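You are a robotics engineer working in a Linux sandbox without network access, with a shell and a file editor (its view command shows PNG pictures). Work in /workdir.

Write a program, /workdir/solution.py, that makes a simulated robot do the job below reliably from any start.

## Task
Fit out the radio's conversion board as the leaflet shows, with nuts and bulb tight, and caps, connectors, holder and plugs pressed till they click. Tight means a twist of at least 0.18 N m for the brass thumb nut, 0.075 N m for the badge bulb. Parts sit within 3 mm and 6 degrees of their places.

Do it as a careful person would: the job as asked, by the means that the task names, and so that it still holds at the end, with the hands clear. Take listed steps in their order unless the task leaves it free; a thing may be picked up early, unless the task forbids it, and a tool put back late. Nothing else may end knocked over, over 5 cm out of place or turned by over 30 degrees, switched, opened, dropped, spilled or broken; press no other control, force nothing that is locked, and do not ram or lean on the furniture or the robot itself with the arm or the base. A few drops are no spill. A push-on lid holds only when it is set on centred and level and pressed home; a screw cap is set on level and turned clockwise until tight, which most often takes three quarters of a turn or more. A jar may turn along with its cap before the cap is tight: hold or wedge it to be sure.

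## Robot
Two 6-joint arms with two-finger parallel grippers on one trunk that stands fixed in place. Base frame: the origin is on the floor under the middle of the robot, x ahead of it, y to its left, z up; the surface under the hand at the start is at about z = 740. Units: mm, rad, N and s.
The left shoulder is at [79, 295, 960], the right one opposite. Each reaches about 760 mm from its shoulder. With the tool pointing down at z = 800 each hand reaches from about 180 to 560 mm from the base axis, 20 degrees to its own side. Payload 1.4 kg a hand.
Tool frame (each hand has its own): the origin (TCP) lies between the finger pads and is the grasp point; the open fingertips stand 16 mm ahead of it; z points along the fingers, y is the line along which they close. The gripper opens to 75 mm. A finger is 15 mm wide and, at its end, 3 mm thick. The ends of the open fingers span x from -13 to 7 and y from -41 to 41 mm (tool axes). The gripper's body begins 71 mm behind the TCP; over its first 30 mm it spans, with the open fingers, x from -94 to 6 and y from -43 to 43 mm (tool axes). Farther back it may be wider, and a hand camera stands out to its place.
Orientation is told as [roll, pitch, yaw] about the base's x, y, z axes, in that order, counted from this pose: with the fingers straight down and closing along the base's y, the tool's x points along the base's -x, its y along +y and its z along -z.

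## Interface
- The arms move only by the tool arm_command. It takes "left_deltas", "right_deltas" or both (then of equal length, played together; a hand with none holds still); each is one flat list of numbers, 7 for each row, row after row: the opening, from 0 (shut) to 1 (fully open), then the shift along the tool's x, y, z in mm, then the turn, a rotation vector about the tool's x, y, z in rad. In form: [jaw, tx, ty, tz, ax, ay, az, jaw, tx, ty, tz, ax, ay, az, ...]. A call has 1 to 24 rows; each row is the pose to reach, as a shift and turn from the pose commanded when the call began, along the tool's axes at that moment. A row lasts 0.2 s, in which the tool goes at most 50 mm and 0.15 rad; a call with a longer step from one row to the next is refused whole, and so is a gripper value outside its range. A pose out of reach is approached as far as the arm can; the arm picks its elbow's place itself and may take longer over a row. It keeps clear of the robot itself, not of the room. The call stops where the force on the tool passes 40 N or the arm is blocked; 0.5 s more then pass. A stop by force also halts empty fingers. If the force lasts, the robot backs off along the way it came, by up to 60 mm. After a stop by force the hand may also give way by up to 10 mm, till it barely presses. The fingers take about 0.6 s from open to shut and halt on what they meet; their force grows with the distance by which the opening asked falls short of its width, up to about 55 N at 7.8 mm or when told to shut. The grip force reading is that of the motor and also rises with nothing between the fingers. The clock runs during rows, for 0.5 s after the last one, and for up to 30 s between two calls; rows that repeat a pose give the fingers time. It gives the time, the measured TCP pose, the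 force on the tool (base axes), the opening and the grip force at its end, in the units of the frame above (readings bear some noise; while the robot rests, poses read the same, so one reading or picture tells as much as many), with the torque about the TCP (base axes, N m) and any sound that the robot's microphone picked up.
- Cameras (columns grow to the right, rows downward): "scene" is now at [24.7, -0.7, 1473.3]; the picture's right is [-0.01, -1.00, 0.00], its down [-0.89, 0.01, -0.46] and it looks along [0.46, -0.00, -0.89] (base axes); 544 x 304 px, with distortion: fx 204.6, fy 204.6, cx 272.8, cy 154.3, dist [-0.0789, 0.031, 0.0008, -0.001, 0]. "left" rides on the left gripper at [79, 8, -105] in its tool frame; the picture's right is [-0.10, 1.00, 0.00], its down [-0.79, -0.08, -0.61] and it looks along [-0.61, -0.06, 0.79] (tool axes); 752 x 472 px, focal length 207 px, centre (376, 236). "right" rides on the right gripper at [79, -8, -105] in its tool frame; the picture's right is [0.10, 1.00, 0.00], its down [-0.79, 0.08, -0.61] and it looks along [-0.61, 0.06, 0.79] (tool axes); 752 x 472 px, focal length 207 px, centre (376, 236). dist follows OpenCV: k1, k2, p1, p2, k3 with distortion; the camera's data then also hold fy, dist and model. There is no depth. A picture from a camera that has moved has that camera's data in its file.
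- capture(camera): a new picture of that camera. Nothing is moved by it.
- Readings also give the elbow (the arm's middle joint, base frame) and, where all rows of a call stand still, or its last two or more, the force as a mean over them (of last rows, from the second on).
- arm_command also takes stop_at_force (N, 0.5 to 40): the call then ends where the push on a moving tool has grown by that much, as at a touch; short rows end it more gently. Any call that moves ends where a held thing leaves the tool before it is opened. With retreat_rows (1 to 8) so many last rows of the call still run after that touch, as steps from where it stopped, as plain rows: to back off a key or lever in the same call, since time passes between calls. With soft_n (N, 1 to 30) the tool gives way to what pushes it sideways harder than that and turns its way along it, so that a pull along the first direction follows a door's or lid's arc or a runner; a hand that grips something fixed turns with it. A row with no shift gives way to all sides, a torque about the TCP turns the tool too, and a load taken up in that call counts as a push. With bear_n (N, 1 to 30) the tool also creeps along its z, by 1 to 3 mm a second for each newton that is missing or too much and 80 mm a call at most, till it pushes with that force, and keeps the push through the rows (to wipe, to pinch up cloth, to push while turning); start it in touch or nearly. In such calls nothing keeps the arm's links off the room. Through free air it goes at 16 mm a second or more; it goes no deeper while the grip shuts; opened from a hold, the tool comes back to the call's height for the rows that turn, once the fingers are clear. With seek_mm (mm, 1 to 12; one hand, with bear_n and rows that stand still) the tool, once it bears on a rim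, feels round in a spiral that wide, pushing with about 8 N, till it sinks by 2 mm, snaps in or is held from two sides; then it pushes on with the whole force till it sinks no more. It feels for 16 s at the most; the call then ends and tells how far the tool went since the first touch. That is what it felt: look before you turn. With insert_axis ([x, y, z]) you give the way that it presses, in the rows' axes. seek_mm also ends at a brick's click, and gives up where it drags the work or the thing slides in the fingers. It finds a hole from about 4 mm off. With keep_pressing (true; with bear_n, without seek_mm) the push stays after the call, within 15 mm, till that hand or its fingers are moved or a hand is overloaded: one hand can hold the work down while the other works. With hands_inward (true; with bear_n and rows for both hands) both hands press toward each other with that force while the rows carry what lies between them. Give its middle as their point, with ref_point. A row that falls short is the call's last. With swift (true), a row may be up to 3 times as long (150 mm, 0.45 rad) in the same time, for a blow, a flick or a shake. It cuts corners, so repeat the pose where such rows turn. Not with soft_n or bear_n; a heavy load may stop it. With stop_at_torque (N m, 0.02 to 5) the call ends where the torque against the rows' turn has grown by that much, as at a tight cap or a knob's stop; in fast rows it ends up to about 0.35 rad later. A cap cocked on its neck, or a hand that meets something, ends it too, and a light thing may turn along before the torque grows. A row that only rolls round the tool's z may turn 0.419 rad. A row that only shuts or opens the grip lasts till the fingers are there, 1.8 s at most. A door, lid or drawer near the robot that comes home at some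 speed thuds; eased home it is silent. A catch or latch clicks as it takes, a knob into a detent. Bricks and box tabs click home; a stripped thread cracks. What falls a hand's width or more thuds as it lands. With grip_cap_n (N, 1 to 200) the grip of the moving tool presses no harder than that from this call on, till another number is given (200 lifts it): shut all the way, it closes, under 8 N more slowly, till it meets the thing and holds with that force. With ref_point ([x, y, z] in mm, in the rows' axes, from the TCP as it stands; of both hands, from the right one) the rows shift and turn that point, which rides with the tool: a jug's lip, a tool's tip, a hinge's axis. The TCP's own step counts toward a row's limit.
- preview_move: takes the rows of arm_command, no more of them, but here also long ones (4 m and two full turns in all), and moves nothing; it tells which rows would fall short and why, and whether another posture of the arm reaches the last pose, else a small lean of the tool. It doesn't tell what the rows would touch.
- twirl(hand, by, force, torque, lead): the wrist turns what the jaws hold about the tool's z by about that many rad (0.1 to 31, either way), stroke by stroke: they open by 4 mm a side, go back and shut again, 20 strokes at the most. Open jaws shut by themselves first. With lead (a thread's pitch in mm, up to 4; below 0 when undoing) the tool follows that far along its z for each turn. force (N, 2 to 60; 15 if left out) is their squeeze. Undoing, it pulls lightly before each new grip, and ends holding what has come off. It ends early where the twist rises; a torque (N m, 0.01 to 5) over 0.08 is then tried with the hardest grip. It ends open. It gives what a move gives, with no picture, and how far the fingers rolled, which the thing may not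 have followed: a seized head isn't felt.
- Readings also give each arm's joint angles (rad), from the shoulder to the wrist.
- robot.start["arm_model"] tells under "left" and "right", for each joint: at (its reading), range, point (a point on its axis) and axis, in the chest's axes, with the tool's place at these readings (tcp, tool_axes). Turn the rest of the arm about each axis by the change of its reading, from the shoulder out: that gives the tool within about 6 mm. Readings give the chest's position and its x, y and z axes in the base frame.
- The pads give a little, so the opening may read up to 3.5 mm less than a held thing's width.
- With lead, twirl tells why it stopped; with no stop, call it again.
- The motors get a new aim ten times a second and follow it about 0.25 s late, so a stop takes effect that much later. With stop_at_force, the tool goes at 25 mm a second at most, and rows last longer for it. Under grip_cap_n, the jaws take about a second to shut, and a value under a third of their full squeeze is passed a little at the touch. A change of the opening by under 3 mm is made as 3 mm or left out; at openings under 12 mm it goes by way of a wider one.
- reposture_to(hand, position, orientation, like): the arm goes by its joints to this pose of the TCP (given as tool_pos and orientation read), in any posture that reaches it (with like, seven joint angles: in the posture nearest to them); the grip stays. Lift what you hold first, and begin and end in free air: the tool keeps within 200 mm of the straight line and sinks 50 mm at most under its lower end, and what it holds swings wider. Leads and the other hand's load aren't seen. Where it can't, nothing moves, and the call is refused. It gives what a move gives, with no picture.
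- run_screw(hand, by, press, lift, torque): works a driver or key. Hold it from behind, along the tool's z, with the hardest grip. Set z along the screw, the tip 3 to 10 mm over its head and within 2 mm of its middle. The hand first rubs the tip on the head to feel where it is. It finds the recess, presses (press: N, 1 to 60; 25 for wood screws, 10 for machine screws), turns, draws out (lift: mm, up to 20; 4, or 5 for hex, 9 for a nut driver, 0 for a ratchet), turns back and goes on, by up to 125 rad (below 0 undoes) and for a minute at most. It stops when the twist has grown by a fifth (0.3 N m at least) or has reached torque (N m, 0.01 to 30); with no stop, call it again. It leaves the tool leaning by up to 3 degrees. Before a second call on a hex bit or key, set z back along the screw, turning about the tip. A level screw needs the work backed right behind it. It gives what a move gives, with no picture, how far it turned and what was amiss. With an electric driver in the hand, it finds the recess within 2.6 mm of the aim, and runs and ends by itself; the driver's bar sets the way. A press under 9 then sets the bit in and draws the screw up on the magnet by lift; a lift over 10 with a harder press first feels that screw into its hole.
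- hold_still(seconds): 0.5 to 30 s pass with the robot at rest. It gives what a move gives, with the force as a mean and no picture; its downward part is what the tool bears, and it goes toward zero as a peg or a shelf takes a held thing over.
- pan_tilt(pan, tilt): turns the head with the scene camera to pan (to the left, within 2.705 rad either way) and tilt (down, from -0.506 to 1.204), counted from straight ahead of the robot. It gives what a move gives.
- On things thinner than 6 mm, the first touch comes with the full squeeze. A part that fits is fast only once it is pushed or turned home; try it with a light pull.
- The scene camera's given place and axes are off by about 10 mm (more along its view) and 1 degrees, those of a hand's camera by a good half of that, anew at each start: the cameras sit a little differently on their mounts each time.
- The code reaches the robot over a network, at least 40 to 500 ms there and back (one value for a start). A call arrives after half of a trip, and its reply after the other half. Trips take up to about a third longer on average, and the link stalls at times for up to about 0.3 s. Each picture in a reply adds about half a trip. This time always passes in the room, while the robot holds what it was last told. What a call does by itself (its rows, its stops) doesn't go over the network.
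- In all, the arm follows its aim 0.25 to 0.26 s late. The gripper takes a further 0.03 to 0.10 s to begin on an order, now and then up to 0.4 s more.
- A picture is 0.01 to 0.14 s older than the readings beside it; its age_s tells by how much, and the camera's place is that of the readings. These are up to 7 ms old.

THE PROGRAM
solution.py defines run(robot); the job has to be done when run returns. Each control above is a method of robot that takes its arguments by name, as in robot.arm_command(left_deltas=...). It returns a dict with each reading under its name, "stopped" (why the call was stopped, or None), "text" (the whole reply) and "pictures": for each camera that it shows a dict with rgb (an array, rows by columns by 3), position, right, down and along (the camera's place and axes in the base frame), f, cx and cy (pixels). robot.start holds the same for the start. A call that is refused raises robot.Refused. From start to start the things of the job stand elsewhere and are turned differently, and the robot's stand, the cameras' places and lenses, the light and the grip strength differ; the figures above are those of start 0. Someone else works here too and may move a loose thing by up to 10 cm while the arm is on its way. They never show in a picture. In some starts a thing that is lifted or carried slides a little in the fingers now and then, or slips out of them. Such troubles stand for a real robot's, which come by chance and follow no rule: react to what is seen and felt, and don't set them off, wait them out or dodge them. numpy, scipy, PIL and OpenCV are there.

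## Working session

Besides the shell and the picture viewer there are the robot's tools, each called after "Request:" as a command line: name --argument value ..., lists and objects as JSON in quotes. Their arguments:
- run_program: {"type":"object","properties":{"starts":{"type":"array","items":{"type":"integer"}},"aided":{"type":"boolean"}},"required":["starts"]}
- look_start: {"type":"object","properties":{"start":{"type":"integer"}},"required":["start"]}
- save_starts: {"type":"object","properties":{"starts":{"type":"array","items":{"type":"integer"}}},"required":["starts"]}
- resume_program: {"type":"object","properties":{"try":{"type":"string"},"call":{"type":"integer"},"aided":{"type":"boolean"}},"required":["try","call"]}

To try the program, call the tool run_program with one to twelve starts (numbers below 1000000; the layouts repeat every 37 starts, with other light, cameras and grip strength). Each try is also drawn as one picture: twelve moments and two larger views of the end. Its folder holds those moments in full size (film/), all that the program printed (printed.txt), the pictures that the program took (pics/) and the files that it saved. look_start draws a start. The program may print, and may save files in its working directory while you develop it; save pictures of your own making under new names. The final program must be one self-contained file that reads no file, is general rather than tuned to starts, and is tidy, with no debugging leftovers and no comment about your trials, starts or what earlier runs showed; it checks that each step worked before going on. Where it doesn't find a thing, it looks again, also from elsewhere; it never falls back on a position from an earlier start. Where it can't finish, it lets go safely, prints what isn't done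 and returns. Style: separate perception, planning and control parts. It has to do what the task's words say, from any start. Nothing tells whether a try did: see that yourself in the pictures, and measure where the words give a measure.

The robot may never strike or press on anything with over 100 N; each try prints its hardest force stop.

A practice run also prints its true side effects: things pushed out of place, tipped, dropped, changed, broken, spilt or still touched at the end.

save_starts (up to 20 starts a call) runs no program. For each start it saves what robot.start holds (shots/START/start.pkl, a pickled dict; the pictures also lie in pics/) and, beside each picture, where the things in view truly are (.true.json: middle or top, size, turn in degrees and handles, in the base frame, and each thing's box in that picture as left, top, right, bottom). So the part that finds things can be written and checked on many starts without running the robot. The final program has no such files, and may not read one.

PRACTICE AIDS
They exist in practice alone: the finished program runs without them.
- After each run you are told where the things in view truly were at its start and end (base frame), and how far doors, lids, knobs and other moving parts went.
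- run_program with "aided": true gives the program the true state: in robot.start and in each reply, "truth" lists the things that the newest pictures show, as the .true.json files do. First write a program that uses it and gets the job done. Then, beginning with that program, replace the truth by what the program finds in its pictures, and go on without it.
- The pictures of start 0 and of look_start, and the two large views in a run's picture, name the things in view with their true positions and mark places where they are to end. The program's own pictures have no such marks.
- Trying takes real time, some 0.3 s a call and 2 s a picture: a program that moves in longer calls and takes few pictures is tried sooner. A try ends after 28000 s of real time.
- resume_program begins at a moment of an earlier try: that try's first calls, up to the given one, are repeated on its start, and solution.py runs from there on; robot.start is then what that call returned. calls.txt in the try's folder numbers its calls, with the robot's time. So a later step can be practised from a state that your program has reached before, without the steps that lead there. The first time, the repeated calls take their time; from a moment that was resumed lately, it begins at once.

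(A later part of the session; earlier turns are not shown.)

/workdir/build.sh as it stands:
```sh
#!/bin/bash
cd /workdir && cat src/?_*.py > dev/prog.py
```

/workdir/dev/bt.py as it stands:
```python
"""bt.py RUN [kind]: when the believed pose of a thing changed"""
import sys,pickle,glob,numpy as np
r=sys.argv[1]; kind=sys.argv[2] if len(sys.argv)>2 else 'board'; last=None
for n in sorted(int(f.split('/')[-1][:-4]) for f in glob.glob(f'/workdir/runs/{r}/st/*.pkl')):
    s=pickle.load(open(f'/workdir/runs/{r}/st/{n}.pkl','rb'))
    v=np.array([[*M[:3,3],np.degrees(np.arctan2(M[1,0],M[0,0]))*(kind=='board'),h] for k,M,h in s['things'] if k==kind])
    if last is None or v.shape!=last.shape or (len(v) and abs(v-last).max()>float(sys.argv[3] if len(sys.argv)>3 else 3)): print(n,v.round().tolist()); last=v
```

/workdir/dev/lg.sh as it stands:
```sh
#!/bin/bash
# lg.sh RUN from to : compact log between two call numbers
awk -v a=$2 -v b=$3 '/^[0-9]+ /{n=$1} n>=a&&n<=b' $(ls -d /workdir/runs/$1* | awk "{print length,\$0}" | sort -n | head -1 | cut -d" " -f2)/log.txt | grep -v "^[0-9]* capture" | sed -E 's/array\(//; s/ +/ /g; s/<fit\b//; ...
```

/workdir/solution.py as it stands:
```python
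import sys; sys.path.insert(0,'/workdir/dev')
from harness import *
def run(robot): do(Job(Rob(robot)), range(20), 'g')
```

```bash
cd /workdir && dev/lg.sh 038_start119 960 1024 140 | grep -v "fit board\|fit ampl\|park<" | head -130; cd dev; python bt.py 038_start119
```

```text
 fit lever connector 186 0.81 5 [2.8 0. -0.6 -0.5 2.2 0.4]
 RESTS [0.14 0.49 0.46 -1.49 -0.26 0.23] 
CHECKPOINT 960
STEP fit 18 lamp holder
962 1758s r travel<observe<inspect 11 [542.4 -376.7 794.4] F [-2.7 0.4 1.1]  gap 74.8 0.1
964 1760s r travel<observe<inspect 4 [545.8 -372.7 792.2] F [-1.8 0.4 1.4]  gap 74.8 0.0
 LEG lamp holder [562. -294. 753.] right yaw 5 tilt 15 -> yaw -90 tilt 15 [475. -197. 753.] width 26
966 1767s r travel<pick<fetch 18 [573.7 -295.1 795.5] F [3.6 -1.2 0.7]  gap 39.8 0.1
 fit lamp holder 137 0.71 2 [-1.1 0.9 0.9 -0. 0.1 0. ]
968 1769s r glide<pick<fetch 3 [572.7 -293.1 780.4] F [-0.7 -0.2 1.6]  gap 39.8 0.0
969 1770s r glide<pick<fetch 3 [572.4 -293.9 765.2] F [-0.1 -0.1 1.5]  gap 39.8 0.1
 fit lamp holder 140 0.58 1 [-0.6 -0.2 0.4 -0. 0. -0.1]
971 1772s r close<pick<fetch 2 [572.4 -293.6 765.1] F [-0.79 -0.26 1.93]  gap 25.0 56.0
972 1774s r glide<rise<pick 3 [572.5 -294.4 785.5] F [7.4 -0.2 -2.6]  gap 25.0 56.5
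 fit lamp holder 115 0.63 1 [1.6 0.3 -1.5 0. -0.1 -0.1]
 fit lamp holder 116 0.63 1 [1.6 0.3 -1.5 0. -0.1 -0.1]
 fit lamp holder 116 0.63 1 [1.6 0.3 -1.5 0. -0.1 -0.1]
974 1778s r travel<lay<fetch 16 [476. -222.4 784.7] F [0.5 -0.1 0.6]  gap 25.0 57.0
 fit lamp holder 114 0.78 4 [-0.1 -0.5 -0.4 0.6 0. 0.6]
976 1780s r glide<lay<fetch 3 [477. -222.3 767. ] F [-3.4 -1.6 1.4]  gap 24.8 56.8
977 1782s r glide<lay<fetch 3 [477.9 -224.3 763.2] F [-4.4 -1. 0.3]  gap 25.0 58.3
978 1783s r open<let_go<lay 1 [479.2 -224. 763. ] F [-4.05 -1.17 1.03]  gap 33.8 0.1
979 1785s r glide<withdraw<let_go 4 [479.5 -219.2 791.5] F [1. 0.6 -2.3]  gap 33.8 0.0
 fit lamp holder 135 0.74 1 [1.3 1.6 1.3 -0.1 -0.1 0.7]
981 1787s r travel<observe<inspect 4 [480.3 -304.4 794.1] F [0.4 -0.5 1.9]  gap 75.0 0.0
983 1790s r travel<observe<inspect 4 [478.1 -293.5 793.7] F [0.1 -0.3 2.5]  gap 75.0 0.1
 TROUBLE the lamp holder is not where it was
985 1791s r open<recover<do 1 [478. -293.5 793.6] F [-0.32 -0.25 1.27]  gap 75.0 0.1
986 1793s r glide<recover<do 3 [477.9 -294.2 807.1] F [2.9 0.4 -2. ]  gap 75.0 0.0
987 1798s r travel<observe<reclaim 22 [577.8 -45.4 826.7] F [0.6 -0.7 2.1]  gap 75.0 0.0
 fit lamp holder 99 0.16 4 [-1.3 1.4 -3.5 -0.2 -0.2 -0. ]
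989 1802s r travel<observe<search 15 [466. -173.1 805.5] F [-1.2 -1.2 1.2]  gap 75.0 0.1
991 1807s r travel<observe<inspect 6 [481.1 -132.4 793.2] F [-0.3 -0.6 2.1]  gap 75.0 0.0
993 1810s r travel<observe<inspect 5 [500.6 -141.8 793.7] F [0.4 -0.3 2.2]  gap 75.0 0.2
 LEG lamp holder [476. -220. 753.] right yaw 91 tilt 50 -> yaw -87 tilt -40 final lean -0.00 width 26
995 1813s r travel<pick<fetch 9 [475.9 -232.8 784.3] F [-3.5 1.7 1.7]  gap 40.0 0.1
 fit lamp holder 109 0.65 4 [-0.2 1. -0.1 1.2 0. 0. ]
997 1815s r glide<pick<fetch 2 [476.9 -231.2 772. ] F [-1. 0. 2.3]  gap 40.0 0.0
998 1817s r glide<pick<fetch 3 [475.6 -231.6 756.6] F [-0.1 -0.7 2.5]  gap 40.0 0.0
 fit lamp holder 57 0.45 3 [0.5 0.4 0.3 -0.4 -0. 0.4]
1000 1819s r close<pick<fetch 2 [475.3 -231. 756.5] F [-0.43 -0.46 2.59]  gap 24.8 56.0
1001 1820s r glide<rise<pick 3 [474.9 -230.4 779.2] F [2.8 -0.6 -2.4]  gap 24.8 56.1
 fit lamp holder 58 0.67 2 [0.1 -0.5 0.4 -0.2 -0. 0.6]
 fit lamp holder 58 0.67 1 [0.1 -0.5 0.5 -0. -0. 0.6]
 fit lamp holder 58 0.67 2 [0.1 -0.3 -0.9 -3.7 -0. 0.6]
1003 1825s r travel<come_over 14 [503.1 -147.5 832.8] F [-7.5 0.3 1.6]  gap 24.8 55.7
1004 1828s r travel<come_over 13 [579.9 -46.2 862.8] F [8.9 0.9 -1.8]  gap 24.8 55.9
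 fit lamp holder 58 0.63 2 [-0.1 0. 2.3 -0.3 -0.2 0. ]
 fit lamp holder 58 0.63 1 [-0. 0.1 2.2 -0.2 -0.2 0. ]
 fit lamp holder 58 0.63 1 [0. -0.5 2.4 -1.8 -0.3 0.1]
1006 1830s r glide<come_over 4 [585.2 -38.2 825.9] F [-0.9 -0.6 0.6]  gap 24.8 56.3
 at [1.6 -0.4 27.9 -0.2 -0.3 -0. ]
 fit lamp holder 57 0.80 2 [-0.2 -0.2 3.4 0.5 -0.3 0. ]
 seen [0.1 1.8 30. -0.5 -0.8 0. ] slid [0.5 0.7 0.4] sd [0.3 0.8] 
1008 1833s r glide 4 [588.3 -39.2 811.3] F [0.3 -0.1 0.7]  gap 24.8 55.5
 at [-0.5 -0.7 15.2 -0.2 -0.2 -0. ]
 fit lamp holder 55 0.77 1 [-0.1 -0.1 2.6 0.2 -0.1 0. ]
 seen [-0.8 0.2 15.5 -0.3 -0.4 -0. ] slid [0.8 0.6 0.6] sd [0.2 0.7] 
1010 1835s r glide 3 [589.9 -39.7 804.8] F [-7.7 -0.3 1.3]  gap 24.8 56.1
 at [-0.4 -1.3 9.1 -0.1 -0.3 0. ]
1011 1837s r press 4 [589.7 -40.3 802. ] F [-2.96 -0.29 6.47]  gap 24.8 55.8
 at [-1.3 -0.7 7.1 0.3 0.3 -0. ]
1012 1838s r press 4 [589.1 -40.8 797.5] F [0.67 1. 7.88]  gap 24.8 56.3
 at [-2.3 -0.4 2.8 0.3 0.7 0. ]
1013 1840s r press 4 [588. -40.9 795.1] F [6.46 1.66 10.91]  gap 24.8 56.1
 at [-2.9 0.5 1. 0.3 0.9 0. ]
1014 1842s r press 4 [588. -41.9 793.6] F [-2.56 1.23 14.31]  gap 24.8 55.8
 at [-3.1 1. 0.4 0.5 1. 0. ]
1015 1843s r press 4 [587.9 -41.9 788.7] F [1.11 2.78 16.87]  gap 24.8 56.4 heard: snap
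 at [-4.4 0.9 -4.1 0.5 1.9 -0. ]
1016 1845s r press 6 [590.1 -39.6 795.5] F [-4.9 0.9 2. ]  gap 24.8 56.8
 at [-0.3 -1.8 0.1 -0.2 0.3 -0. ]
1017 1846s r open<let_go 1 [589.9 -42.1 791.7] F [2.72 1.03 -0.06]  gap 33.8 0.0
1018 1848s r glide<withdraw<let_go 4 [592.2 -53.8 815.8] F [10.8 1.8 -2.9]  gap 33.8 0.1
 fit lamp holder 54 0.65 2 [0.2 -0. 3.3 0.4 -0.4 0. ]
 fit lamp holder 54 0.65 2 [0.2 -0. 3.3 0.4 -0.4 0. ]
 RESTS [0.19 -0.39 2.24 -0.37 -0.29 0. ] 
CHECKPOINT 1019
STEP fit 19 bulb
1021 1856s l travel<observe<inspect 10 [504.9 376.6 792.3] F [-2.1 -0.5 0.9]  gap 74.8 0.1
 LEG bulb [502. 303. 751.] left yaw 74 tilt -0 -> yaw -105 tilt -0 [372. 222. 751.] width 22.4
1023 1860s l travel<pick<fetch 5 [508.5 308.2 786.9] F [-1.9 -0.1 0.2]  gap 36.7 0.0
 fit bulb 94 0.92 1 [0.2 0.3 0.3 0.4 -0.2 -0.9]
7 [[548.0, 56.0, 740.0, -96.0, 0.0]]
9 [[547.0, 48.0, 740.0, -94.0, 0.0]]
23 [[545.0, 43.0, 740.0, -94.0, 0.0]]
27 [[542.0, 42.0, 740.0, -94.0, 0.0]]
152 [[543.0, 38.0, 740.0, -95.0, 0.0]]
186 [[542.0, 42.0, 740.0, -95.0, 0.0]]
459 [[545.0, 46.0, 740.0, -93.0, 0.0]]
556 [[542.0, 46.0, 740.0, -94.0, 0.0]]
923 [[529.0, 36.0, 740.0, -87.0, 0.0]]
1009 [[532.0, 39.0, 740.0, -87.0, 0.0]]
1157 [[513.0, 46.0, 740.0, -94.0, 0.0]]
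1196 [[516.0, 53.0, 740.0, -92.0, 0.0]]
1204 [[514.0, 49.0, 740.0, -93.0, 0.0]]
1208 [[511.0, 45.0, 740.0, -93.0, 0.0]]
1239 [[515.0, 51.0, 740.0, -93.0, 0.0]]
1257 [[512.0, 46.0, 740.0, -94.0, 0.0]]
1320 [[516.0, 48.0, 740.0, -93.0, 0.0]]
1322 [[516.0, 51.0, 740.0, -94.0, 0.0]]
1324 [[513.0, 45.0, 740.0, -93.0, 0.0]]
1366 [[514.0, 49.0, 740.0, -93.0, 0.0]]
1382 [[512.0, 46.0, 740.0, -93.0, 0.0]]
```

```bash
cd /workdir && dev/lg.sh 038_start119 1040 1150 130 | grep -v "fit board\|fit ampl\|park<\|settle\|  at " | head -150
```

```text
1040 1891s r travel<pick<fetch 12 [514. -130.2 908.9] F [-5.9 -2. -0.8]  gap 36.7 0.2
1041 1894s r travel<pick<fetch 11 [346.9 193.2 806.3] F [-0.1 1.2 2.2]  gap 36.7 0.0
 fit bulb 116 0.88 1 [0.2 -1.4 -0.6 -0.3 0.1 -0.9]
1043 1896s r glide<pick<fetch 3 [350.9 191.8 789.4] F [-3.3 -3.5 1.8]  gap 36.7 0.0
1044 1897s r glide<pick<fetch 3 [354.6 193.6 776.3] F [-0.2 0.2 2.5]  gap 36.7 0.1
 fit bulb 114 0.53 18 [-0.1 4.8 -1. 0.2 -0.1 0.3]
1047 1902s r close<pick<fetch 2 [352.8 196.8 776. ] F [-1.39 -3.11 3.63]  gap 20.8 16.3
1048 1904s r glide<rise<pick 3 [354.2 195.8 796.1] F [1.2 2. -3.2]  gap 20.8 17.3
 fit bulb 85 0.69 8 [1.5 6.6 -0.9 -1.8 0.5 -0.3]
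 fit bulb 94 0.59 9 [1.6 6.6 -1.1 -2.5 0.7 -0.2]
 fit bulb 86 0.70 4 [1.4 5.8 -1.4 -4.4 1.2 -0.2]
1050 1908s r travel<come_over 15 [469. 93.9 916.6] F [-7.9 -4.6 -0.8]  gap 20.8 16.7
1051 1912s r travel<come_over 14 [585.9 -46.9 872.4] F [-1.1 -0.7 1.9]  gap 20.8 17.3
 at [-0.5 1.1 43.6 -0.5 0.6 0. ]
 fit bulb 82 0.88 1 [0. 0.2 -1.1 0.6 -0.3 0. ]
1053 1914s r glide<come_over 3 [586.2 -40. 862.1] F [-1.3 -1. 1.3]  gap 20.8 16.3
 at [-0.9 -0.7 31.1 -0.3 0.1 -0. ]
 fit lamp holder 28 0.76 7 [-0.9 -0.5 2.3 0.1 -0.1 -0.1]
 fit bulb 96 0.91 1 [0.1 0.4 -1.7 0.4 -0.2 0. ]
 seen [0.7 0.2 31.1 -0.3 -0.3 0. ] slid [2.9 1.1 2.6] sd [0.3 0.4] 
1055 1916s r glide 3 [587.7 -42.3 852.2] F [0. 0. 1.7]  gap 20.8 17.0
 at [0.6 -0.2 21.3 0.2 -0.1 0. ]
 fit lamp holder 21 0.35 1 [-0.3 -0.2 0.9 0.2 -0.2 -0. ]
 fit lamp holder 24 0.56 6 [-2.4 -0.7 0.4 -0.1 -0.1 -0. ]
 fit bulb 98 0.87 1 [0.1 0.2 -1.4 0.3 -0.2 -0. ]
 seen [1.4 -1.9 21.5 0.2 -0.3 0. ] slid [3. 1.2 2.8] sd [0.3 0.6] 
 at [1. 1.1 19.4 0.6 -0.5 -0. ]
 at [0.1 -0.4 20.9 -0.1 -0.1 -0. ]
1059 1922s r glide 4 [586.8 -42.7 844.9] F [-5.6 -0.4 1.5]  gap 20.8 16.9
 at [1.6 -2.2 14.1 -0.6 -0.7 0. ]
 MISSED [0.4 0.07] next [-0.5 0. ]
1060 1924s r glide 4 [584.4 -43.4 853.6] F [0.2 0.2 -1.8]  gap 20.8 16.7
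 at [0.5 0.9 23.2 0.3 -0.2 0. ]
1061 1925s r glide 2 [584.5 -43.5 853. ] F [-0.2 0.7 -0.6]  gap 20.8 16.3
 at [0.5 0.7 22.5 0.3 -0.2 0. ]
 fit lamp holder 30 0.63 3 [-1.8 0.1 0.1 -0.1 0. -0. ]
 fit bulb 100 0.81 1 [0.1 0.2 -1.1 0.3 -0.1 -0. ]
 seen [0.6 -0.4 21.9 0.4 -0.3 -0. ] slid [3.1 1.2 2.9] sd [0.3 0.5] 
 at [-0.2 0.9 19.8 -0. -0. 0. ]
1064 1929s r glide 4 [585.5 -43.4 846.1] F [-3.1 0.2 2.5]  gap 20.8 16.3
 at [1.3 -2.5 14.9 -0.9 -0.5 -0. ]
 MISSED [-0.91 -0.23] next [0.5 0. ]
1065 1930s r glide 4 [585. -44.6 854. ] F [-0.8 -0.4 -2.5]  gap 20.8 16.3
 at [0.2 -1.3 23.1 -0.3 -0.1 -0. ]
1066 1932s r glide 2 [584.3 -45. 851.5] F [5.1 -0.4 -0.1]  gap 20.8 17.0
 at [-0.1 -0.4 20.7 -0.1 -0.1 0. ]
 fit lamp holder 26 0.80 5 [-0.6 -0.7 1.5 -0.1 -0.1 -0.1]
 fit bulb 98 0.84 0 [0.1 0.1 -1.3 0.1 -0.1 -0. ]
 seen [0.1 -1. 20.2 -0. -0.1 0. ] slid [3. 1.3 2.9] sd [0.3 0.4] 
1068 1934s r glide 4 [585.9 -44.1 846.4] F [1.7 1.2 2.1]  gap 20.8 17.0
 at [1.3 -3.4 15. -0.9 -0.6 0. ]
 MISSED [1.05 0.17] next [-0.5 1.5]
1069 1936s r glide 4 [583.3 -42.2 854.6] F [-0.8 0.4 -1.5]  gap 20.8 17.0
 at [0.7 -1.2 23.4 -0.3 0.2 0. ]
1070 1937s r glide 2 [584.7 -43.3 855.1] F [-6.5 -1.4 0.9]  gap 20.8 16.5
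 at [1.2 -2. 23.9 -0.5 0. -0. ]
 fit bulb 98 0.86 0 [0.1 0.2 -1.4 0.1 -0.1 0. ]
 seen [0.1 -2.5 24. -0.5 -0. -0. ] slid [3. 1.4 3. ] sd [0.3 0.5] 
 at [-0.1 0.7 19.5 -0.1 0. -0. ]
 at [-0.2 -1.4 22.8 0. 0.3 -0. ]
 at [0.2 0.5 19.7 0.1 0. 0. ]
 at [0.3 0.2 19.9 -0.1 0. 0. ]
1076 1946s r glide 4 [584.4 -41.1 846.2] F [-6.6 -1.6 1.1]  gap 20.8 16.6
 at [2.5 -3.1 15.4 -0.7 -0.7 -0. ]
 MISSED [-0.16 0.26] next [0. -2.]
1077 1947s r glide 4 [583.1 -45.7 853.1] F [-1.2 0. -1.6]  gap 20.8 16.6
 at [-0.3 0. 22.8 0.3 -0.4 0. ]
1078 1949s r glide 2 [582.5 -45.5 851.4] F [4.1 0. -0.9]  gap 20.8 16.5
 at [-0.7 0.4 21.1 0.4 -0.3 0. ]
 fit lamp holder 30 0.72 1 [-0.2 -0.2 0.6 0.1 -0.2 -0. ]
 fit bulb 102 0.76 0 [0. 0.1 -0.8 0.1 -0.1 -0. ]
 seen [-0.3 1.1 20.5 0.5 -0.3 -0. ] slid [3. 1.4 3. ] sd [0.3 0.4] 
 at [-2.5 -0.1 21.6 -0.1 -0.1 0. ]
1081 1953s r glide 4 [582.9 -45.2 848.8] F [1.1 -1.1 5. ]  gap 20.8 16.5
 at [-0.2 -0.7 18.2 -0.3 -1. -0. ]
 MISSED [0.27 -2.5 ] next [-0.5 2. ]
1082 1954s r glide 4 [582.1 -41.5 853.5] F [2.2 -0.4 -1.9]  gap 20.8 16.3
 at [1.8 -0.2 22.4 -0.3 0.1 0. ]
1083 1956s r glide 3 [583.1 -43.7 853.9] F [1.2 0.6 0.2]  gap 20.8 16.9
 at [1.9 -0.2 22.9 -0.4 0.1 -0. ]
 fit lamp holder 23 1.00 1 [-0.2 -0.4 0.8 0. 0. -0. ]
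 fit bulb 102 0.82 0 [0. 0.1 -0.6 0.1 -0.1 0. ]
 seen [1.2 -0.7 22.9 -0.4 0.1 0. ] slid [3. 1.4 3. ] sd [0.3 0.4] 
 at [1.2 1. 19.2 -0. 0.1 -0. ]
 at [1.7 -0.8 23.2 -0.3 -0. -0. ]
 at [1.2 1.1 19.5 0.1 0.1 -0. ]
 at [1.7 -0.3 21.8 -0.2 -0. 0. ]
1089 1965s r glide 4 [585.4 -41.7 844.6] F [-5.2 -1. 1. ]  gap 20.8 16.3
 at [4.2 -3.8 13.6 -1. -0.9 0. ]
 MISSED [0.26 1.76] next [-2. 0.5]
1090 1966s r glide 4 [581.3 -44.7 853.8] F [8.3 1.1 -1.4]  gap 20.8 16.2
 at [1.2 1.3 23.2 0.1 -0.4 0. ]
 TROUBLE the bulb does not go in
1091 1968s r glide<rise<recover 5 [582. -44.6 877. ] F [9. 1.3 -1.7]  gap 20.8 16.7
1092 1972s r travel<lay<recover 13 [477.1 -112.9 848.6] F [0.2 -0.2 -1.6]  gap 20.8 16.3
1093 1975s r travel<lay<recover 12 [379.2 -188.2 793.2] F [0.5 -0.2 2.2]  gap 20.8 16.1
 fit bulb 102 0.47 2 [0.1 0.2 0.1 -0.4 0.2 0. ]
 fit bulb 102 0.54 0 [-0.1 -0.2 0.6 -0.3 0.2 0. ]
 fit bulb 104 0.72 2 [-0.2 -0.3 2.7 6.3 -3.7 0. ]
 SLID
1095 1977s r glide<lay<recover 4 [377.5 -191.9 772.1] F [-0.4 0.5 2.5]  gap 20.8 16.5
1096 1979s r glide<lay<recover 3 [376.9 -190.4 768.4] F [-1.6 -0.5 4.3]  gap 20.8 16.5
1097 1980s r open<let_go<lay 1 [377.9 -190.5 768.9] F [-2.12 -0.4 1.88]  gap 29.8 0.1
1098 1982s r glide<withdraw<let_go 4 [374.1 -202.1 794.7] F [2.5 0.8 -1.6]  gap 29.8 0.1
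 fit bulb 114 0.73 1 [-0.4 1.9 -0.7 0. 0.1 1.6]
1100 1983s r open<recover<do 1 [373.9 -202.6 794.5] F [0.79 0.78 -1.48]  gap 36.8 0.1
1101 1985s r glide<recover<do 4 [373. -202.6 813.2] F [0.5 1.3 -3.2]  gap 36.8 0.0
1102 1988s r travel<observe<inspect 9 [405.2 -89.8 796. ] F [0.2 -0.7 2.5]  gap 74.8 0.2
1104 1991s r travel<observe<inspect 7 [439.9 -121.9 797.2] F [0.9 -0.6 1.9]  gap 74.8 0.1
 LEG bulb [384. -180. 751.] right yaw 60 tilt 45 -> yaw -88 tilt -45 final lean -0.00 width 22.4
1106 1996s r travel<pick<fetch 8 [375. -191.8 796.4] F [-1.8 -0.1 2.5]  gap 36.8 0.1
 fit bulb 118 0.93 1 [-0.1 -0.6 -0. -0.3 0.2 -0.2]
1108 1998s r glide<pick<fetch 3 [375.2 -190.3 782.6] F [-0.2 0. 2. ]  gap 36.8 0.1
1109 1999s r glide<pick<fetch 3 [375.3 -190.9 768.6] F [-2.2 -1. 3.7]  gap 36.8 0.2
 fit bulb 108 0.54 5 [1.4 2.1 -0.4 -0.2 0.1 0.5]
1114 2007s r close<pick<fetch 2 [377.5 -191.4 768.9] F [-0.34 0.1 0.68]  gap 20.7 16.0
1115 2008s r glide<rise<pick 3 [378.3 -190.6 792.2] F [0.6 0. -2.6]  gap 20.7 16.1
 fit bulb 96 0.66 0 [0.5 0.9 -0.1 -0.2 0.1 0. ]
 fit bulb 94 0.66 0 [0.4 0.7 -0.1 -0.2 0.1 0. ]
 fit bulb 103 0.71 2 [-0.4 -0.8 2.8 7.1 -4.1 -0. ]
1117 2012s r travel<come_over 12 [480.9 -109.6 847.7] F [-5.8 -0.5 0.3]  gap 20.7 16.0
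1118 2015s r travel<come_over 12 [579.7 -47.5 871.2] F [-8.1 -1.1 -0.4]  gap 20.7 16.5
 at [-0.8 -0.6 41.5 -0.6 0.5 -0. ]
 fit bulb 94 0.91 3 [-0.1 0.3 -0.3 -0.3 0.1 -0. ]
1120 2017s r glide<come_over 2 [580.2 -46.9 862.1] F [2.8 0. 1.6]  gap 20.7 16.0
 at [-2.6 0.2 31. 0.2 0.6 0. ]
 fit lamp holder 32 0.52 4 [-0.5 0.8 -1.8 -0.3 -0.2 0. ]
 fit bulb 96 0.84 1 [-0.1 0.2 -0.4 -0.1 0.2 -0. ]
 seen [-3.4 0.5 30.9 0.4 0.5 0. ] slid [1.6 1. 0.5] sd [0.3 0.4] 
1122 2019s r glide 3 [580.8 -45. 854. ] F [-0.6 0.1 2.3]  gap 20.7 16.3
 at [-0.9 -0.8 22.8 0.1 -0.1 -0. ]
 fit lamp holder 23 0.23 1 [-0.2 -0. -0. -0.1 -0. -0. ]
 fit lamp holder 24 0.08 0 [-0.5 -0.1 0. 0. 0. -0. ]
 fit bulb 96 0.75 0 [-0. 0.1 -0. -0.1 0. 0. ]
 seen [-1.1 -0.6 22.8 0.1 -0.1 -0. ] slid [1.6 1.1 0.5] sd [0.3 0.4] 
 at [-1.1 -0.5 19.5 0.2 -0.1 -0. ]
 at [-0.8 0.1 19. 0.2 -0.2 0. ]
 at [-0.5 -1.5 23.2 -0.1 -0.1 0. ]
 at [-0.6 0.2 20.9 0.2 -0.1 -0. ]
1128 2028s r glide 4 [582.8 -45.2 846.1] F [-4.2 -0.1 2.7]  gap 20.7 16.4
 at [0.8 -3. 14.9 -0.7 -0.6 -0. ]
 MISSED [-0.13 -0.58] next [0. 0.5]
1129 2030s r glide 4 [580.1 -45. 853.4] F [1.1 -0.5 -2.2]  gap 20.7 16.6
 at [0.5 0. 22.5 0.1 -0.5 -0. ]
1130 2031s r glide 2 [580.4 -45.3 852.3] F [1.3 0.8 0.3]  gap 20.7 16.3
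 at [0.7 -0. 21.5 0.2 -0.5 -0. ]
 fit lamp holder 27 0.30 1 [-0.1 -0.3 0.6 0. 0. -0. ]
 fit lamp holder 30 0.42 1 [0.2 -1.1 0.3 -0.1 -0.1 -0. ]
 fit bulb 96 0.78 0 [-0. -0.1 0.3 -0.1 0. 0. ]
 seen [0.2 0.4 20.9 0.3 -0.5 0. ] slid [1.5 1. 0.4] sd [0.3 0.4] 
```

```bash
cd /workdir && cat > dev/mi.sh <<'E'
#!/bin/bash
# mi.sh RUNprefix : the glide before each miss
for f in /workdir/runs/$1*/log.txt; do awk -v f=$(basename $(dirname $f)) '/^STEP/{s=$3" "$4} /^[0-9]+ [0-9]+s /{n=$1; F=$0; sub(/.* F /,"",F); sub(/ M .*/,"",F)} /^ +at /{a=$0} /MISSED/{print f,s,n,"F",F,a,$0}' $f; done | tr -s ' ' | sed 's/038_start//; s/MISSED/tried/; s/next.*//'
E
chmod +x dev/mi.sh; dev/mi.sh 038 | cut -c1-130
```

```text
112 14 thumb 714 F [-4.6 1.2 6.8] at [ 1.5 0.5 13.5 0.1 -0.1 0. ] tried [0.14 0.96] 
112 14 thumb 719 F [-3. 1.5 6.5] at [ 2.6 -0. 14.1 -0.1 -0.6 0. ] tried [-0.42 -0.56] 
112 14 thumb 724 F [-8.7 4.6 6.8] at [ 2.1 1.1 8.2 0.2 -0.3 -0. ] tried [ 2.33 -0.92] 
112 14 thumb 731 F [-5.4 1.2 6.3] at [ 1.3 0.4 9.8 -0.1 -0.9 -0. ] tried [-1.51 0.97] 
112 14 thumb 738 F [-5.9 0.8 9.8] at [ 2. 1.9 10.1 0.2 -0.2 -0. ] tried [1.88 0.62] 
112 14 thumb 744 F [-2.6 2. 0.4] at [ 1.1 -1.1 11.1 -0.3 -0.7 -0. ] tried [-2.79 -0.16] 
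117 19 bulb 1014 F [ 0.5 -3.5 4.5] at [ 4. -0.2 17.2 0. -1.8 0. ] tried [ 0.79 -0.26] 
119 3 spacer 129 F [-4.9 -5.7 6.5] at [ 3.3 -1.9 25.4 -0.4 -2. -0. ] tried [ 0.62 -0.13] 
119 3 spacer 136 F [-7.1 -0.4 12.9] at [ 3.6 -2.6 13.1 -0.7 -2.4 0. ] tried [-0.55 -0.27] 
119 3 spacer 142 F [-3.3 0.3 7.8] at [ 2.6 -0.1 26. -0.3 -1.5 0. ] tried [-0.09 0.87] 
119 3 spacer 148 F [-10.2 -1.4 14.8] at [ 4. -3.4 14.6 -0.6 -2.7 -0. ] tried [-0.33 -1.03] 
119 3 spacer 154 F [-3.5 0.1 7.8] at [ 4.8 0.5 26.9 0.3 -1.7 0. ] tried [1.82 0.68] 
119 3 spacer 160 F [-4.3 -0.1 7.6] at [ 2.3 0.1 27.1 0. -1.6 -0. ] tried [-0.67 1.18] 
119 3 spacer 190 F [ 1.5 -0.2 5.7] at [ 3.1 0.1 24. 0.3 -1.4 0. ] tried [-0.18 0.45] 
119 19 bulb 1059 F [-5.6 -0.4 1.5] at [ 1.6 -2.2 14.1 -0.6 -0.7 0. ] tried [0.4 0.07] 
119 19 bulb 1064 F [-3.1 0.2 2.5] at [ 1.3 -2.5 14.9 -0.9 -0.5 -0. ] tried [-0.91 -0.23] 
119 19 bulb 1068 F [1.7 1.2 2.1] at [ 1.3 -3.4 15. -0.9 -0.6 0. ] tried [1.05 0.17] 
119 19 bulb 1076 F [-6.6 -1.6 1.1] at [ 2.5 -3.1 15.4 -0.7 -0.7 -0. ] tried [-0.16 0.26] 
119 19 bulb 1081 F [ 1.1 -1.1 5. ] at [-0.2 -0.7 18.2 -0.3 -1. -0. ] tried [ 0.27 -2.5 ] 
119 19 bulb 1089 F [-5.2 -1. 1. ] at [ 4.2 -3.8 13.6 -1. -0.9 0. ] tried [0.26 1.76] 
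119 19 bulb 1128 F [-4.2 -0.1 2.7] at [ 0.8 -3. 14.9 -0.7 -0.6 -0. ] tried [-0.13 -0.58] 
119 19 bulb 1132 F [0.2 0.9 2.8] at [ 1.1 -1.9 15.6 -0.5 -0.8 -0. ] tried [-0.37 0.15] 
122 3 spacer 184 F [-0.5 0.3 2.3] at [ 0.8 -0.5 21.5 -0.1 -0.4 -0. ] tried [-1.02 -0.47] 
122 13 thumb 597 F [0.7 0.1 0.3] at [-0.2 -0.1 11.4 -0.1 -0.2 0. ] tried [-1.08 0.1 ] 
124 14 thumb 873 F [-0.1 1.7 4.7] at [ 2.5 -3.5 12.3 -0.7 -1. -0. ] tried [-0.09 0.18] 
124 14 thumb 878 F [-5.7 2.6 5.3] at [ 1. 0.9 13.9 -0.1 -0.6 0. ] tried [1.16 0.34] 
124 14 thumb 882 F [ 0.2 -0.5 4.1] at [ 1.9 -2.8 12.3 -0.2 -0.3 -0. ] tried [-2.63 -1.3 ] 
124 14 thumb 886 F [2.5 1. 5. ] at [ 2.1 -2.8 12.5 -0.3 -0.8 0. ] tried [-1.65 -0.11] 
124 14 thumb 890 F [-1.4 2.3 5.9] at [ 0.6 2.8 14.4 -0.1 -0.5 0. ] tried [2.64 0.83] 
124 14 thumb 895 F [1.6 2.4 7.3] at [ 2.4 0.9 14.5 0. -0.5 0. ] tried [ 0.52 -0.38] 
126 19 bulb 1383 F [-7.7 -0.2 2.4] at [ 1.8 1.4 15.4 0.5 -0.7 -0. ] tried [0.02 0.57] 
126 19 bulb 1388 F [ 4.7 -3.1 3.4] at [ 0.7 0.6 15.1 0.1 -0.9 0. ] tried [ 0.76 -1.15] 
126 19 bulb 1392 F [-0.9 -1.6 4.3] at [ 1.7 2. 14.8 0.2 -0.9 -0. ] tried [-0.76 0.3 ] 
126 19 bulb 1396 F [ 1.3 -0.4 3.8] at [ 3.1 0.3 15.7 0.3 -0.8 -0. ] tried [1.4 1.04] 
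```

```bash
cd /workdir && dev/lg.sh 038_start119 1130 1160 130 | grep -v "fit board\|fit ampl\|park<\|settle" | head -70; dev/lg.sh 038_start119 900 925 130 | grep -v "fit \|park<\|settle\|  at " | head -40
```

```text
1130 2031s r glide 2 [580.4 -45.3 852.3] F [1.3 0.8 0.3]  gap 20.7 16.3
 at [0.7 -0. 21.5 0.2 -0.5 -0. ]
 fit lamp holder 27 0.30 1 [-0.1 -0.3 0.6 0. 0. -0. ]
 fit lamp holder 30 0.42 1 [0.2 -1.1 0.3 -0.1 -0.1 -0. ]
 fit bulb 96 0.78 0 [-0. -0.1 0.3 -0.1 0. 0. ]
 seen [0.2 0.4 20.9 0.3 -0.5 0. ] slid [1.5 1. 0.4] sd [0.3 0.4] 
1132 2033s r glide 4 [581.4 -44. 847.1] F [0.2 0.9 2.8]  gap 20.7 16.4
 at [1.1 -1.9 15.6 -0.5 -0.8 -0. ]
 MISSED [-0.37 0.15] next [1. 0.5]
1133 2035s r glide 4 [582.3 -44.6 855.6] F [-2.4 -0.5 -0.8]  gap 20.7 16.4
 at [0.6 -2.2 24.3 -0.1 -0.5 -0. ]
1134 2036s r glide 2 [581.4 -44.6 853. ] F [-2.7 -1.2 0.1]  gap 20.7 16.1
 at [0.2 -1.3 21.8 0. -0.3 0. ]
 fit lamp holder 21 0.20 1 [-0.2 -0.2 0.4 -0.1 -0. -0. ]
 fit lamp holder 21 0.29 1 [-0.7 -0.6 0.2 0.1 -0.1 -0. ]
 fit bulb 96 0.80 0 [-0. 0.1 -0.3 -0.1 0. 0. ]
 seen [-0. -0.7 21.6 0.2 -0.3 0. ] slid [1.6 1.1 0.4] sd [0.3 0.4] 
1136 2039s r glide 4 [583.5 -44.3 843.2] F [4.9 -0.4 0.1]  gap 20.7 15.8
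 at [0.4 -4. 11.5 -0.9 -0.5 0. ]
1137 2040s r glide 3 [583.4 -44.4 838.8] F [-0.2 0.3 2.6]  gap 20.7 16.3
 at [0.4 -4. 7. -1. -0.5 -0. ]
 fit bulb 94 0.74 0 [-0. 0. -0.2 -0.2 0. -0. ]
 seen [0.5 -4.2 7.4 -1. -0.4 0. ] slid [1.5 1.1 0.4] sd [0.3 0.5] 
1139 2042s r open<let_go 1 [583.2 -45. 836.4] F [-6.17 -0.59 1.1 ]  gap 28.7 0.0
1140 2044s r glide<withdraw<let_go 4 [584.6 -58.5 860.5] F [-4.9 0.1 -0.5]  gap 28.7 0.1
 fit bulb 110 0.83 24 [4. 2. -2.4 1.6 2.3 0.2]
1142 2048s r travel<observe<views_of 13 [561.7 -31.4 914.6] F [9.6 2.1 0.3]  gap 75.0 0.0
1143 2051s r travel<observe<views_of 12 [594.1 -17.2 926.6] F [-0.2 -0.9 -1. ]  gap 75.0 0.0
 fit bulb 139 0.76 26 [3.1 -4.2 4.7 -0.4 -0.4 0. ]
1145 2056s r travel<observe<views_of 17 [518.3 4.9 852.8] F [-5.2 -4.5 -0.2]  gap 75.0 0.0
 fit bulb 114 0.77 13 [3.8 -0.1 0.1 0. 0.3 0. ]
 TROUBLE the bulb is not in its place
1147 2058s r open<recover<do 1 [518.4 4.9 852.8] F [-3.81 -3.95 0.4 ]  gap 75.0 0.0
1148 2059s r glide<recover<do 1 [518.4 5. 853.3] F [-4. -3.9 -0.5]  gap 75.0 0.0
1149 2063s r travel<observe<reclaim 18 [509.9 -95. 811.9] F [3.8 1.7 0.3]  gap 75.0 0.0
1150 2068s r travel<observe<reclaim 18 [585.3 -139.4 819.4] F [-8. -1.6 0.5]  gap 75.0 0.1
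1152 2074s r travel<observe<search 22 [589.5 -68.1 857.7] F [9.1 -3.4 -1.5]  gap 74.4 0.1
1154 2078s r travel<observe<search 7 [511.1 -23.2 923.2] F [-2.2 -1.7 -1.4]  gap 75.0 0.2
1156 2081s r travel<observe<search 5 [593.9 -11.7 917.7] F [-6.8 -2. -0.3]  gap 75.0 0.0
1158 2086s r travel<observe<search 13 [582.2 -127.6 872.5] F [-7.8 -0.1 0.4]  gap 75.0 0.1
1159 2089s r travel<observe<search 12 [591.7 -245.2 846.4] F [-2.7 0.9 0.5]  gap 75.0 0.0
900 1662s l travel<come_over 17 [511.6 162.6 867.3] F [-1.3 -0.6 1.7]  gap 10.4 55.8
902 1664s l glide<come_over 4 [511.4 160. 824.8] F [-0.1 0.5 1.9]  gap 10.4 55.8
 at [-0.6 0.5 21.1 -0.1 0.4 0. ]
 seen [-0.8 0.7 21. 0. 0.3 0. ] slid [0.6 0.3 -0.1] sd [0.2 0.4] 
904 1666s l glide 3 [510.2 159.9 816.3] F [1.7 0.1 0.5]  gap 10.4 55.8
 at [0.3 -0.7 12.7 0.1 -0.3 -0. ]
 seen [0.2 -0.6 12.2 0.1 -0.3 0. ] slid [0.6 0.4 -0. ] sd [0.2 0.4] 
906 1668s l glide 3 [511.2 158.4 813.7] F [1. 0.8 2.6]  gap 10.4 56.0
 at [1.5 0.3 9.9 -0.3 -1.2 -0. ]
907 1670s l press 4 [510.8 159.1 811.5] F [-1.57 0.63 8.21]  gap 10.4 56.1
 at [1.4 -0.4 8.6 -0.4 -1.1 0. ]
908 1672s l press 4 [511.4 159.8 807.6] F [-4.59 -0.56 9.87]  gap 10.4 55.5
 at [0.3 0.2 4.9 -0.5 -0.5 0. ]
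909 1673s l press 4 [510.9 160. 805.8] F [3.12 1.25 11.88]  gap 10.4 55.8
 at [-0. -0.2 3.5 -0.3 -0.2 0. ]
910 1675s l press 4 [510.5 160.2 801. ] F [1.28 -0.08 14.52]  gap 10.4 55.9 heard: snap
 at [-1.2 -0.4 -0.9 -0.2 0.5 -0. ]
911 1677s l press 6 [511.2 159.3 805.7] F [2.2 0.8 -0.1]  gap 10.4 56.2
 at [1. 0.1 2. -0.3 -0.8 -0. ]
912 1678s l open<let_go 1 [511.2 159.6 805.5] F [-0.17 -0.13 1.35]  gap 18.5 0.0
913 1680s l glide<withdraw<let_go 4 [512.6 171. 828.8] F [0.3 -0.2 -2.5]  gap 18.5 0.1
 RESTS [0.36 0.93 0.45 -0.27 0.24 -0. ] 
CHECKPOINT 914
 LEG lever connector [476. 226. 747.] left yaw -51 tilt 25 -> yaw -4 tilt 25 final lean -0.00 width 30
915 1684s l travel<pick<fetch 13 [459.8 180.5 871.8] F [6.2 1.9 -0.3]  gap 44.5 0.1
916 1687s l travel<pick<fetch 13 [472. 223.9 794.9] F [-4.4 1.2 0.2]  gap 44.5 0.0
918 1690s l glide<pick<fetch 3 [473. 224.8 779.4] F [-0.3 0.3 1.2]  gap 44.5 0.2
919 1692s l glide<pick<fetch 3 [473.2 225.6 762.6] F [-1.7 0.4 1.5]  gap 44.5 0.1
921 1694s l close<pick<fetch 2 [473.8 226. 762.3] F [-1.77 0.31 2.11]  gap 28.7 56.1
922 1696s l glide<rise<pick 3 [474.5 226.7 784.4] F [0.2 0.2 -1. ]  gap 28.7 55.2
924 1700s l travel<come_over 12 [472.1 -15.4 847.9] F [2.6 -2.1 -0.4]  gap 28.7 56.6
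```

```bash
cd /workdir && wc -l src/*.py && ls runs | tail -20 && cat dev/go.sh && cat dev/su.sh && cat dev/lg.sh
```

```text
   135 src/a_geometry.py
   349 src/b_models.py
   211 src/c_belief.py
   372 src/d_vision.py
   333 src/e_scene.py
   515 src/f_planning.py
   139 src/g_control.py
   381 src/h_skills.py
   256 src/i_job.py
  2691 total
036_start15
036_start16
036_start18
036_start19
036_start3
036_start5
037_start0
037_start1
038_start112
038_start113
038_start115
038_start116
038_start117
038_start118
038_start119
038_start120
038_start122
038_start123
038_start124
038_start126
#!/bin/bash
# go.sh 'steps' [first]
cd /workdir && ./build.sh && printf "import sys; sys.path.insert(0,'/workdir/dev')\nfrom harness import *\ndef run(robot): do(Job(Rob(robot)), $1, ${2:-True})\n" > solution.py; cat solution.py | tail -1
#!/bin/bash
# su.sh RUN : summaries without the uneventful lines
for d in $(ls -d /workdir/runs/$1_* | sort -t t -k3 -n); do echo "== ${d##*_}: $(grep -v -E '^(find_board|explore|missing \[\]|(gather [a-z ]+|fit [0-9]+ [a-z ]+) [0-9]+( (l|H|~|m|poke1)){0,3}$|(tighten|run_down) [0-9]+ [a-z ]+ [0-9]+ [0-9.]+$)' $d/sum.txt | sed -E 's/^fit //; s/move stopped: stopped in row [0-9]+ \([a-z]+ hand\)//g; s/the (power supply|terminal block|lever connector|cap|spacer|amplifier|plug|bulb|lamp holder|thumb nut|clamp bar) //g' | cut -c1-${2:-230} | tr '\n' ';')"; done
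#!/bin/bash
# lg.sh RUN from to : compact log between two call numbers
awk -v a=$2 -v b=$3 '/^[0-9]+ /{n=$1} n>=a&&n<=b' $(ls -d /workdir/runs/$1* | awk "{print length,\$0}" | sort -n | head -1 | cut -d" " -f2)/log.txt | grep -v "^[0-9]* capture" | sed -E 's/array\(//; s/ +/ /g; s/<fit\b//; s/<set_in//; s/, +/ /g; s/ M \[[^]]*\]/ /;s/\[ /[/g' | cut -c1-${4:-150}
```

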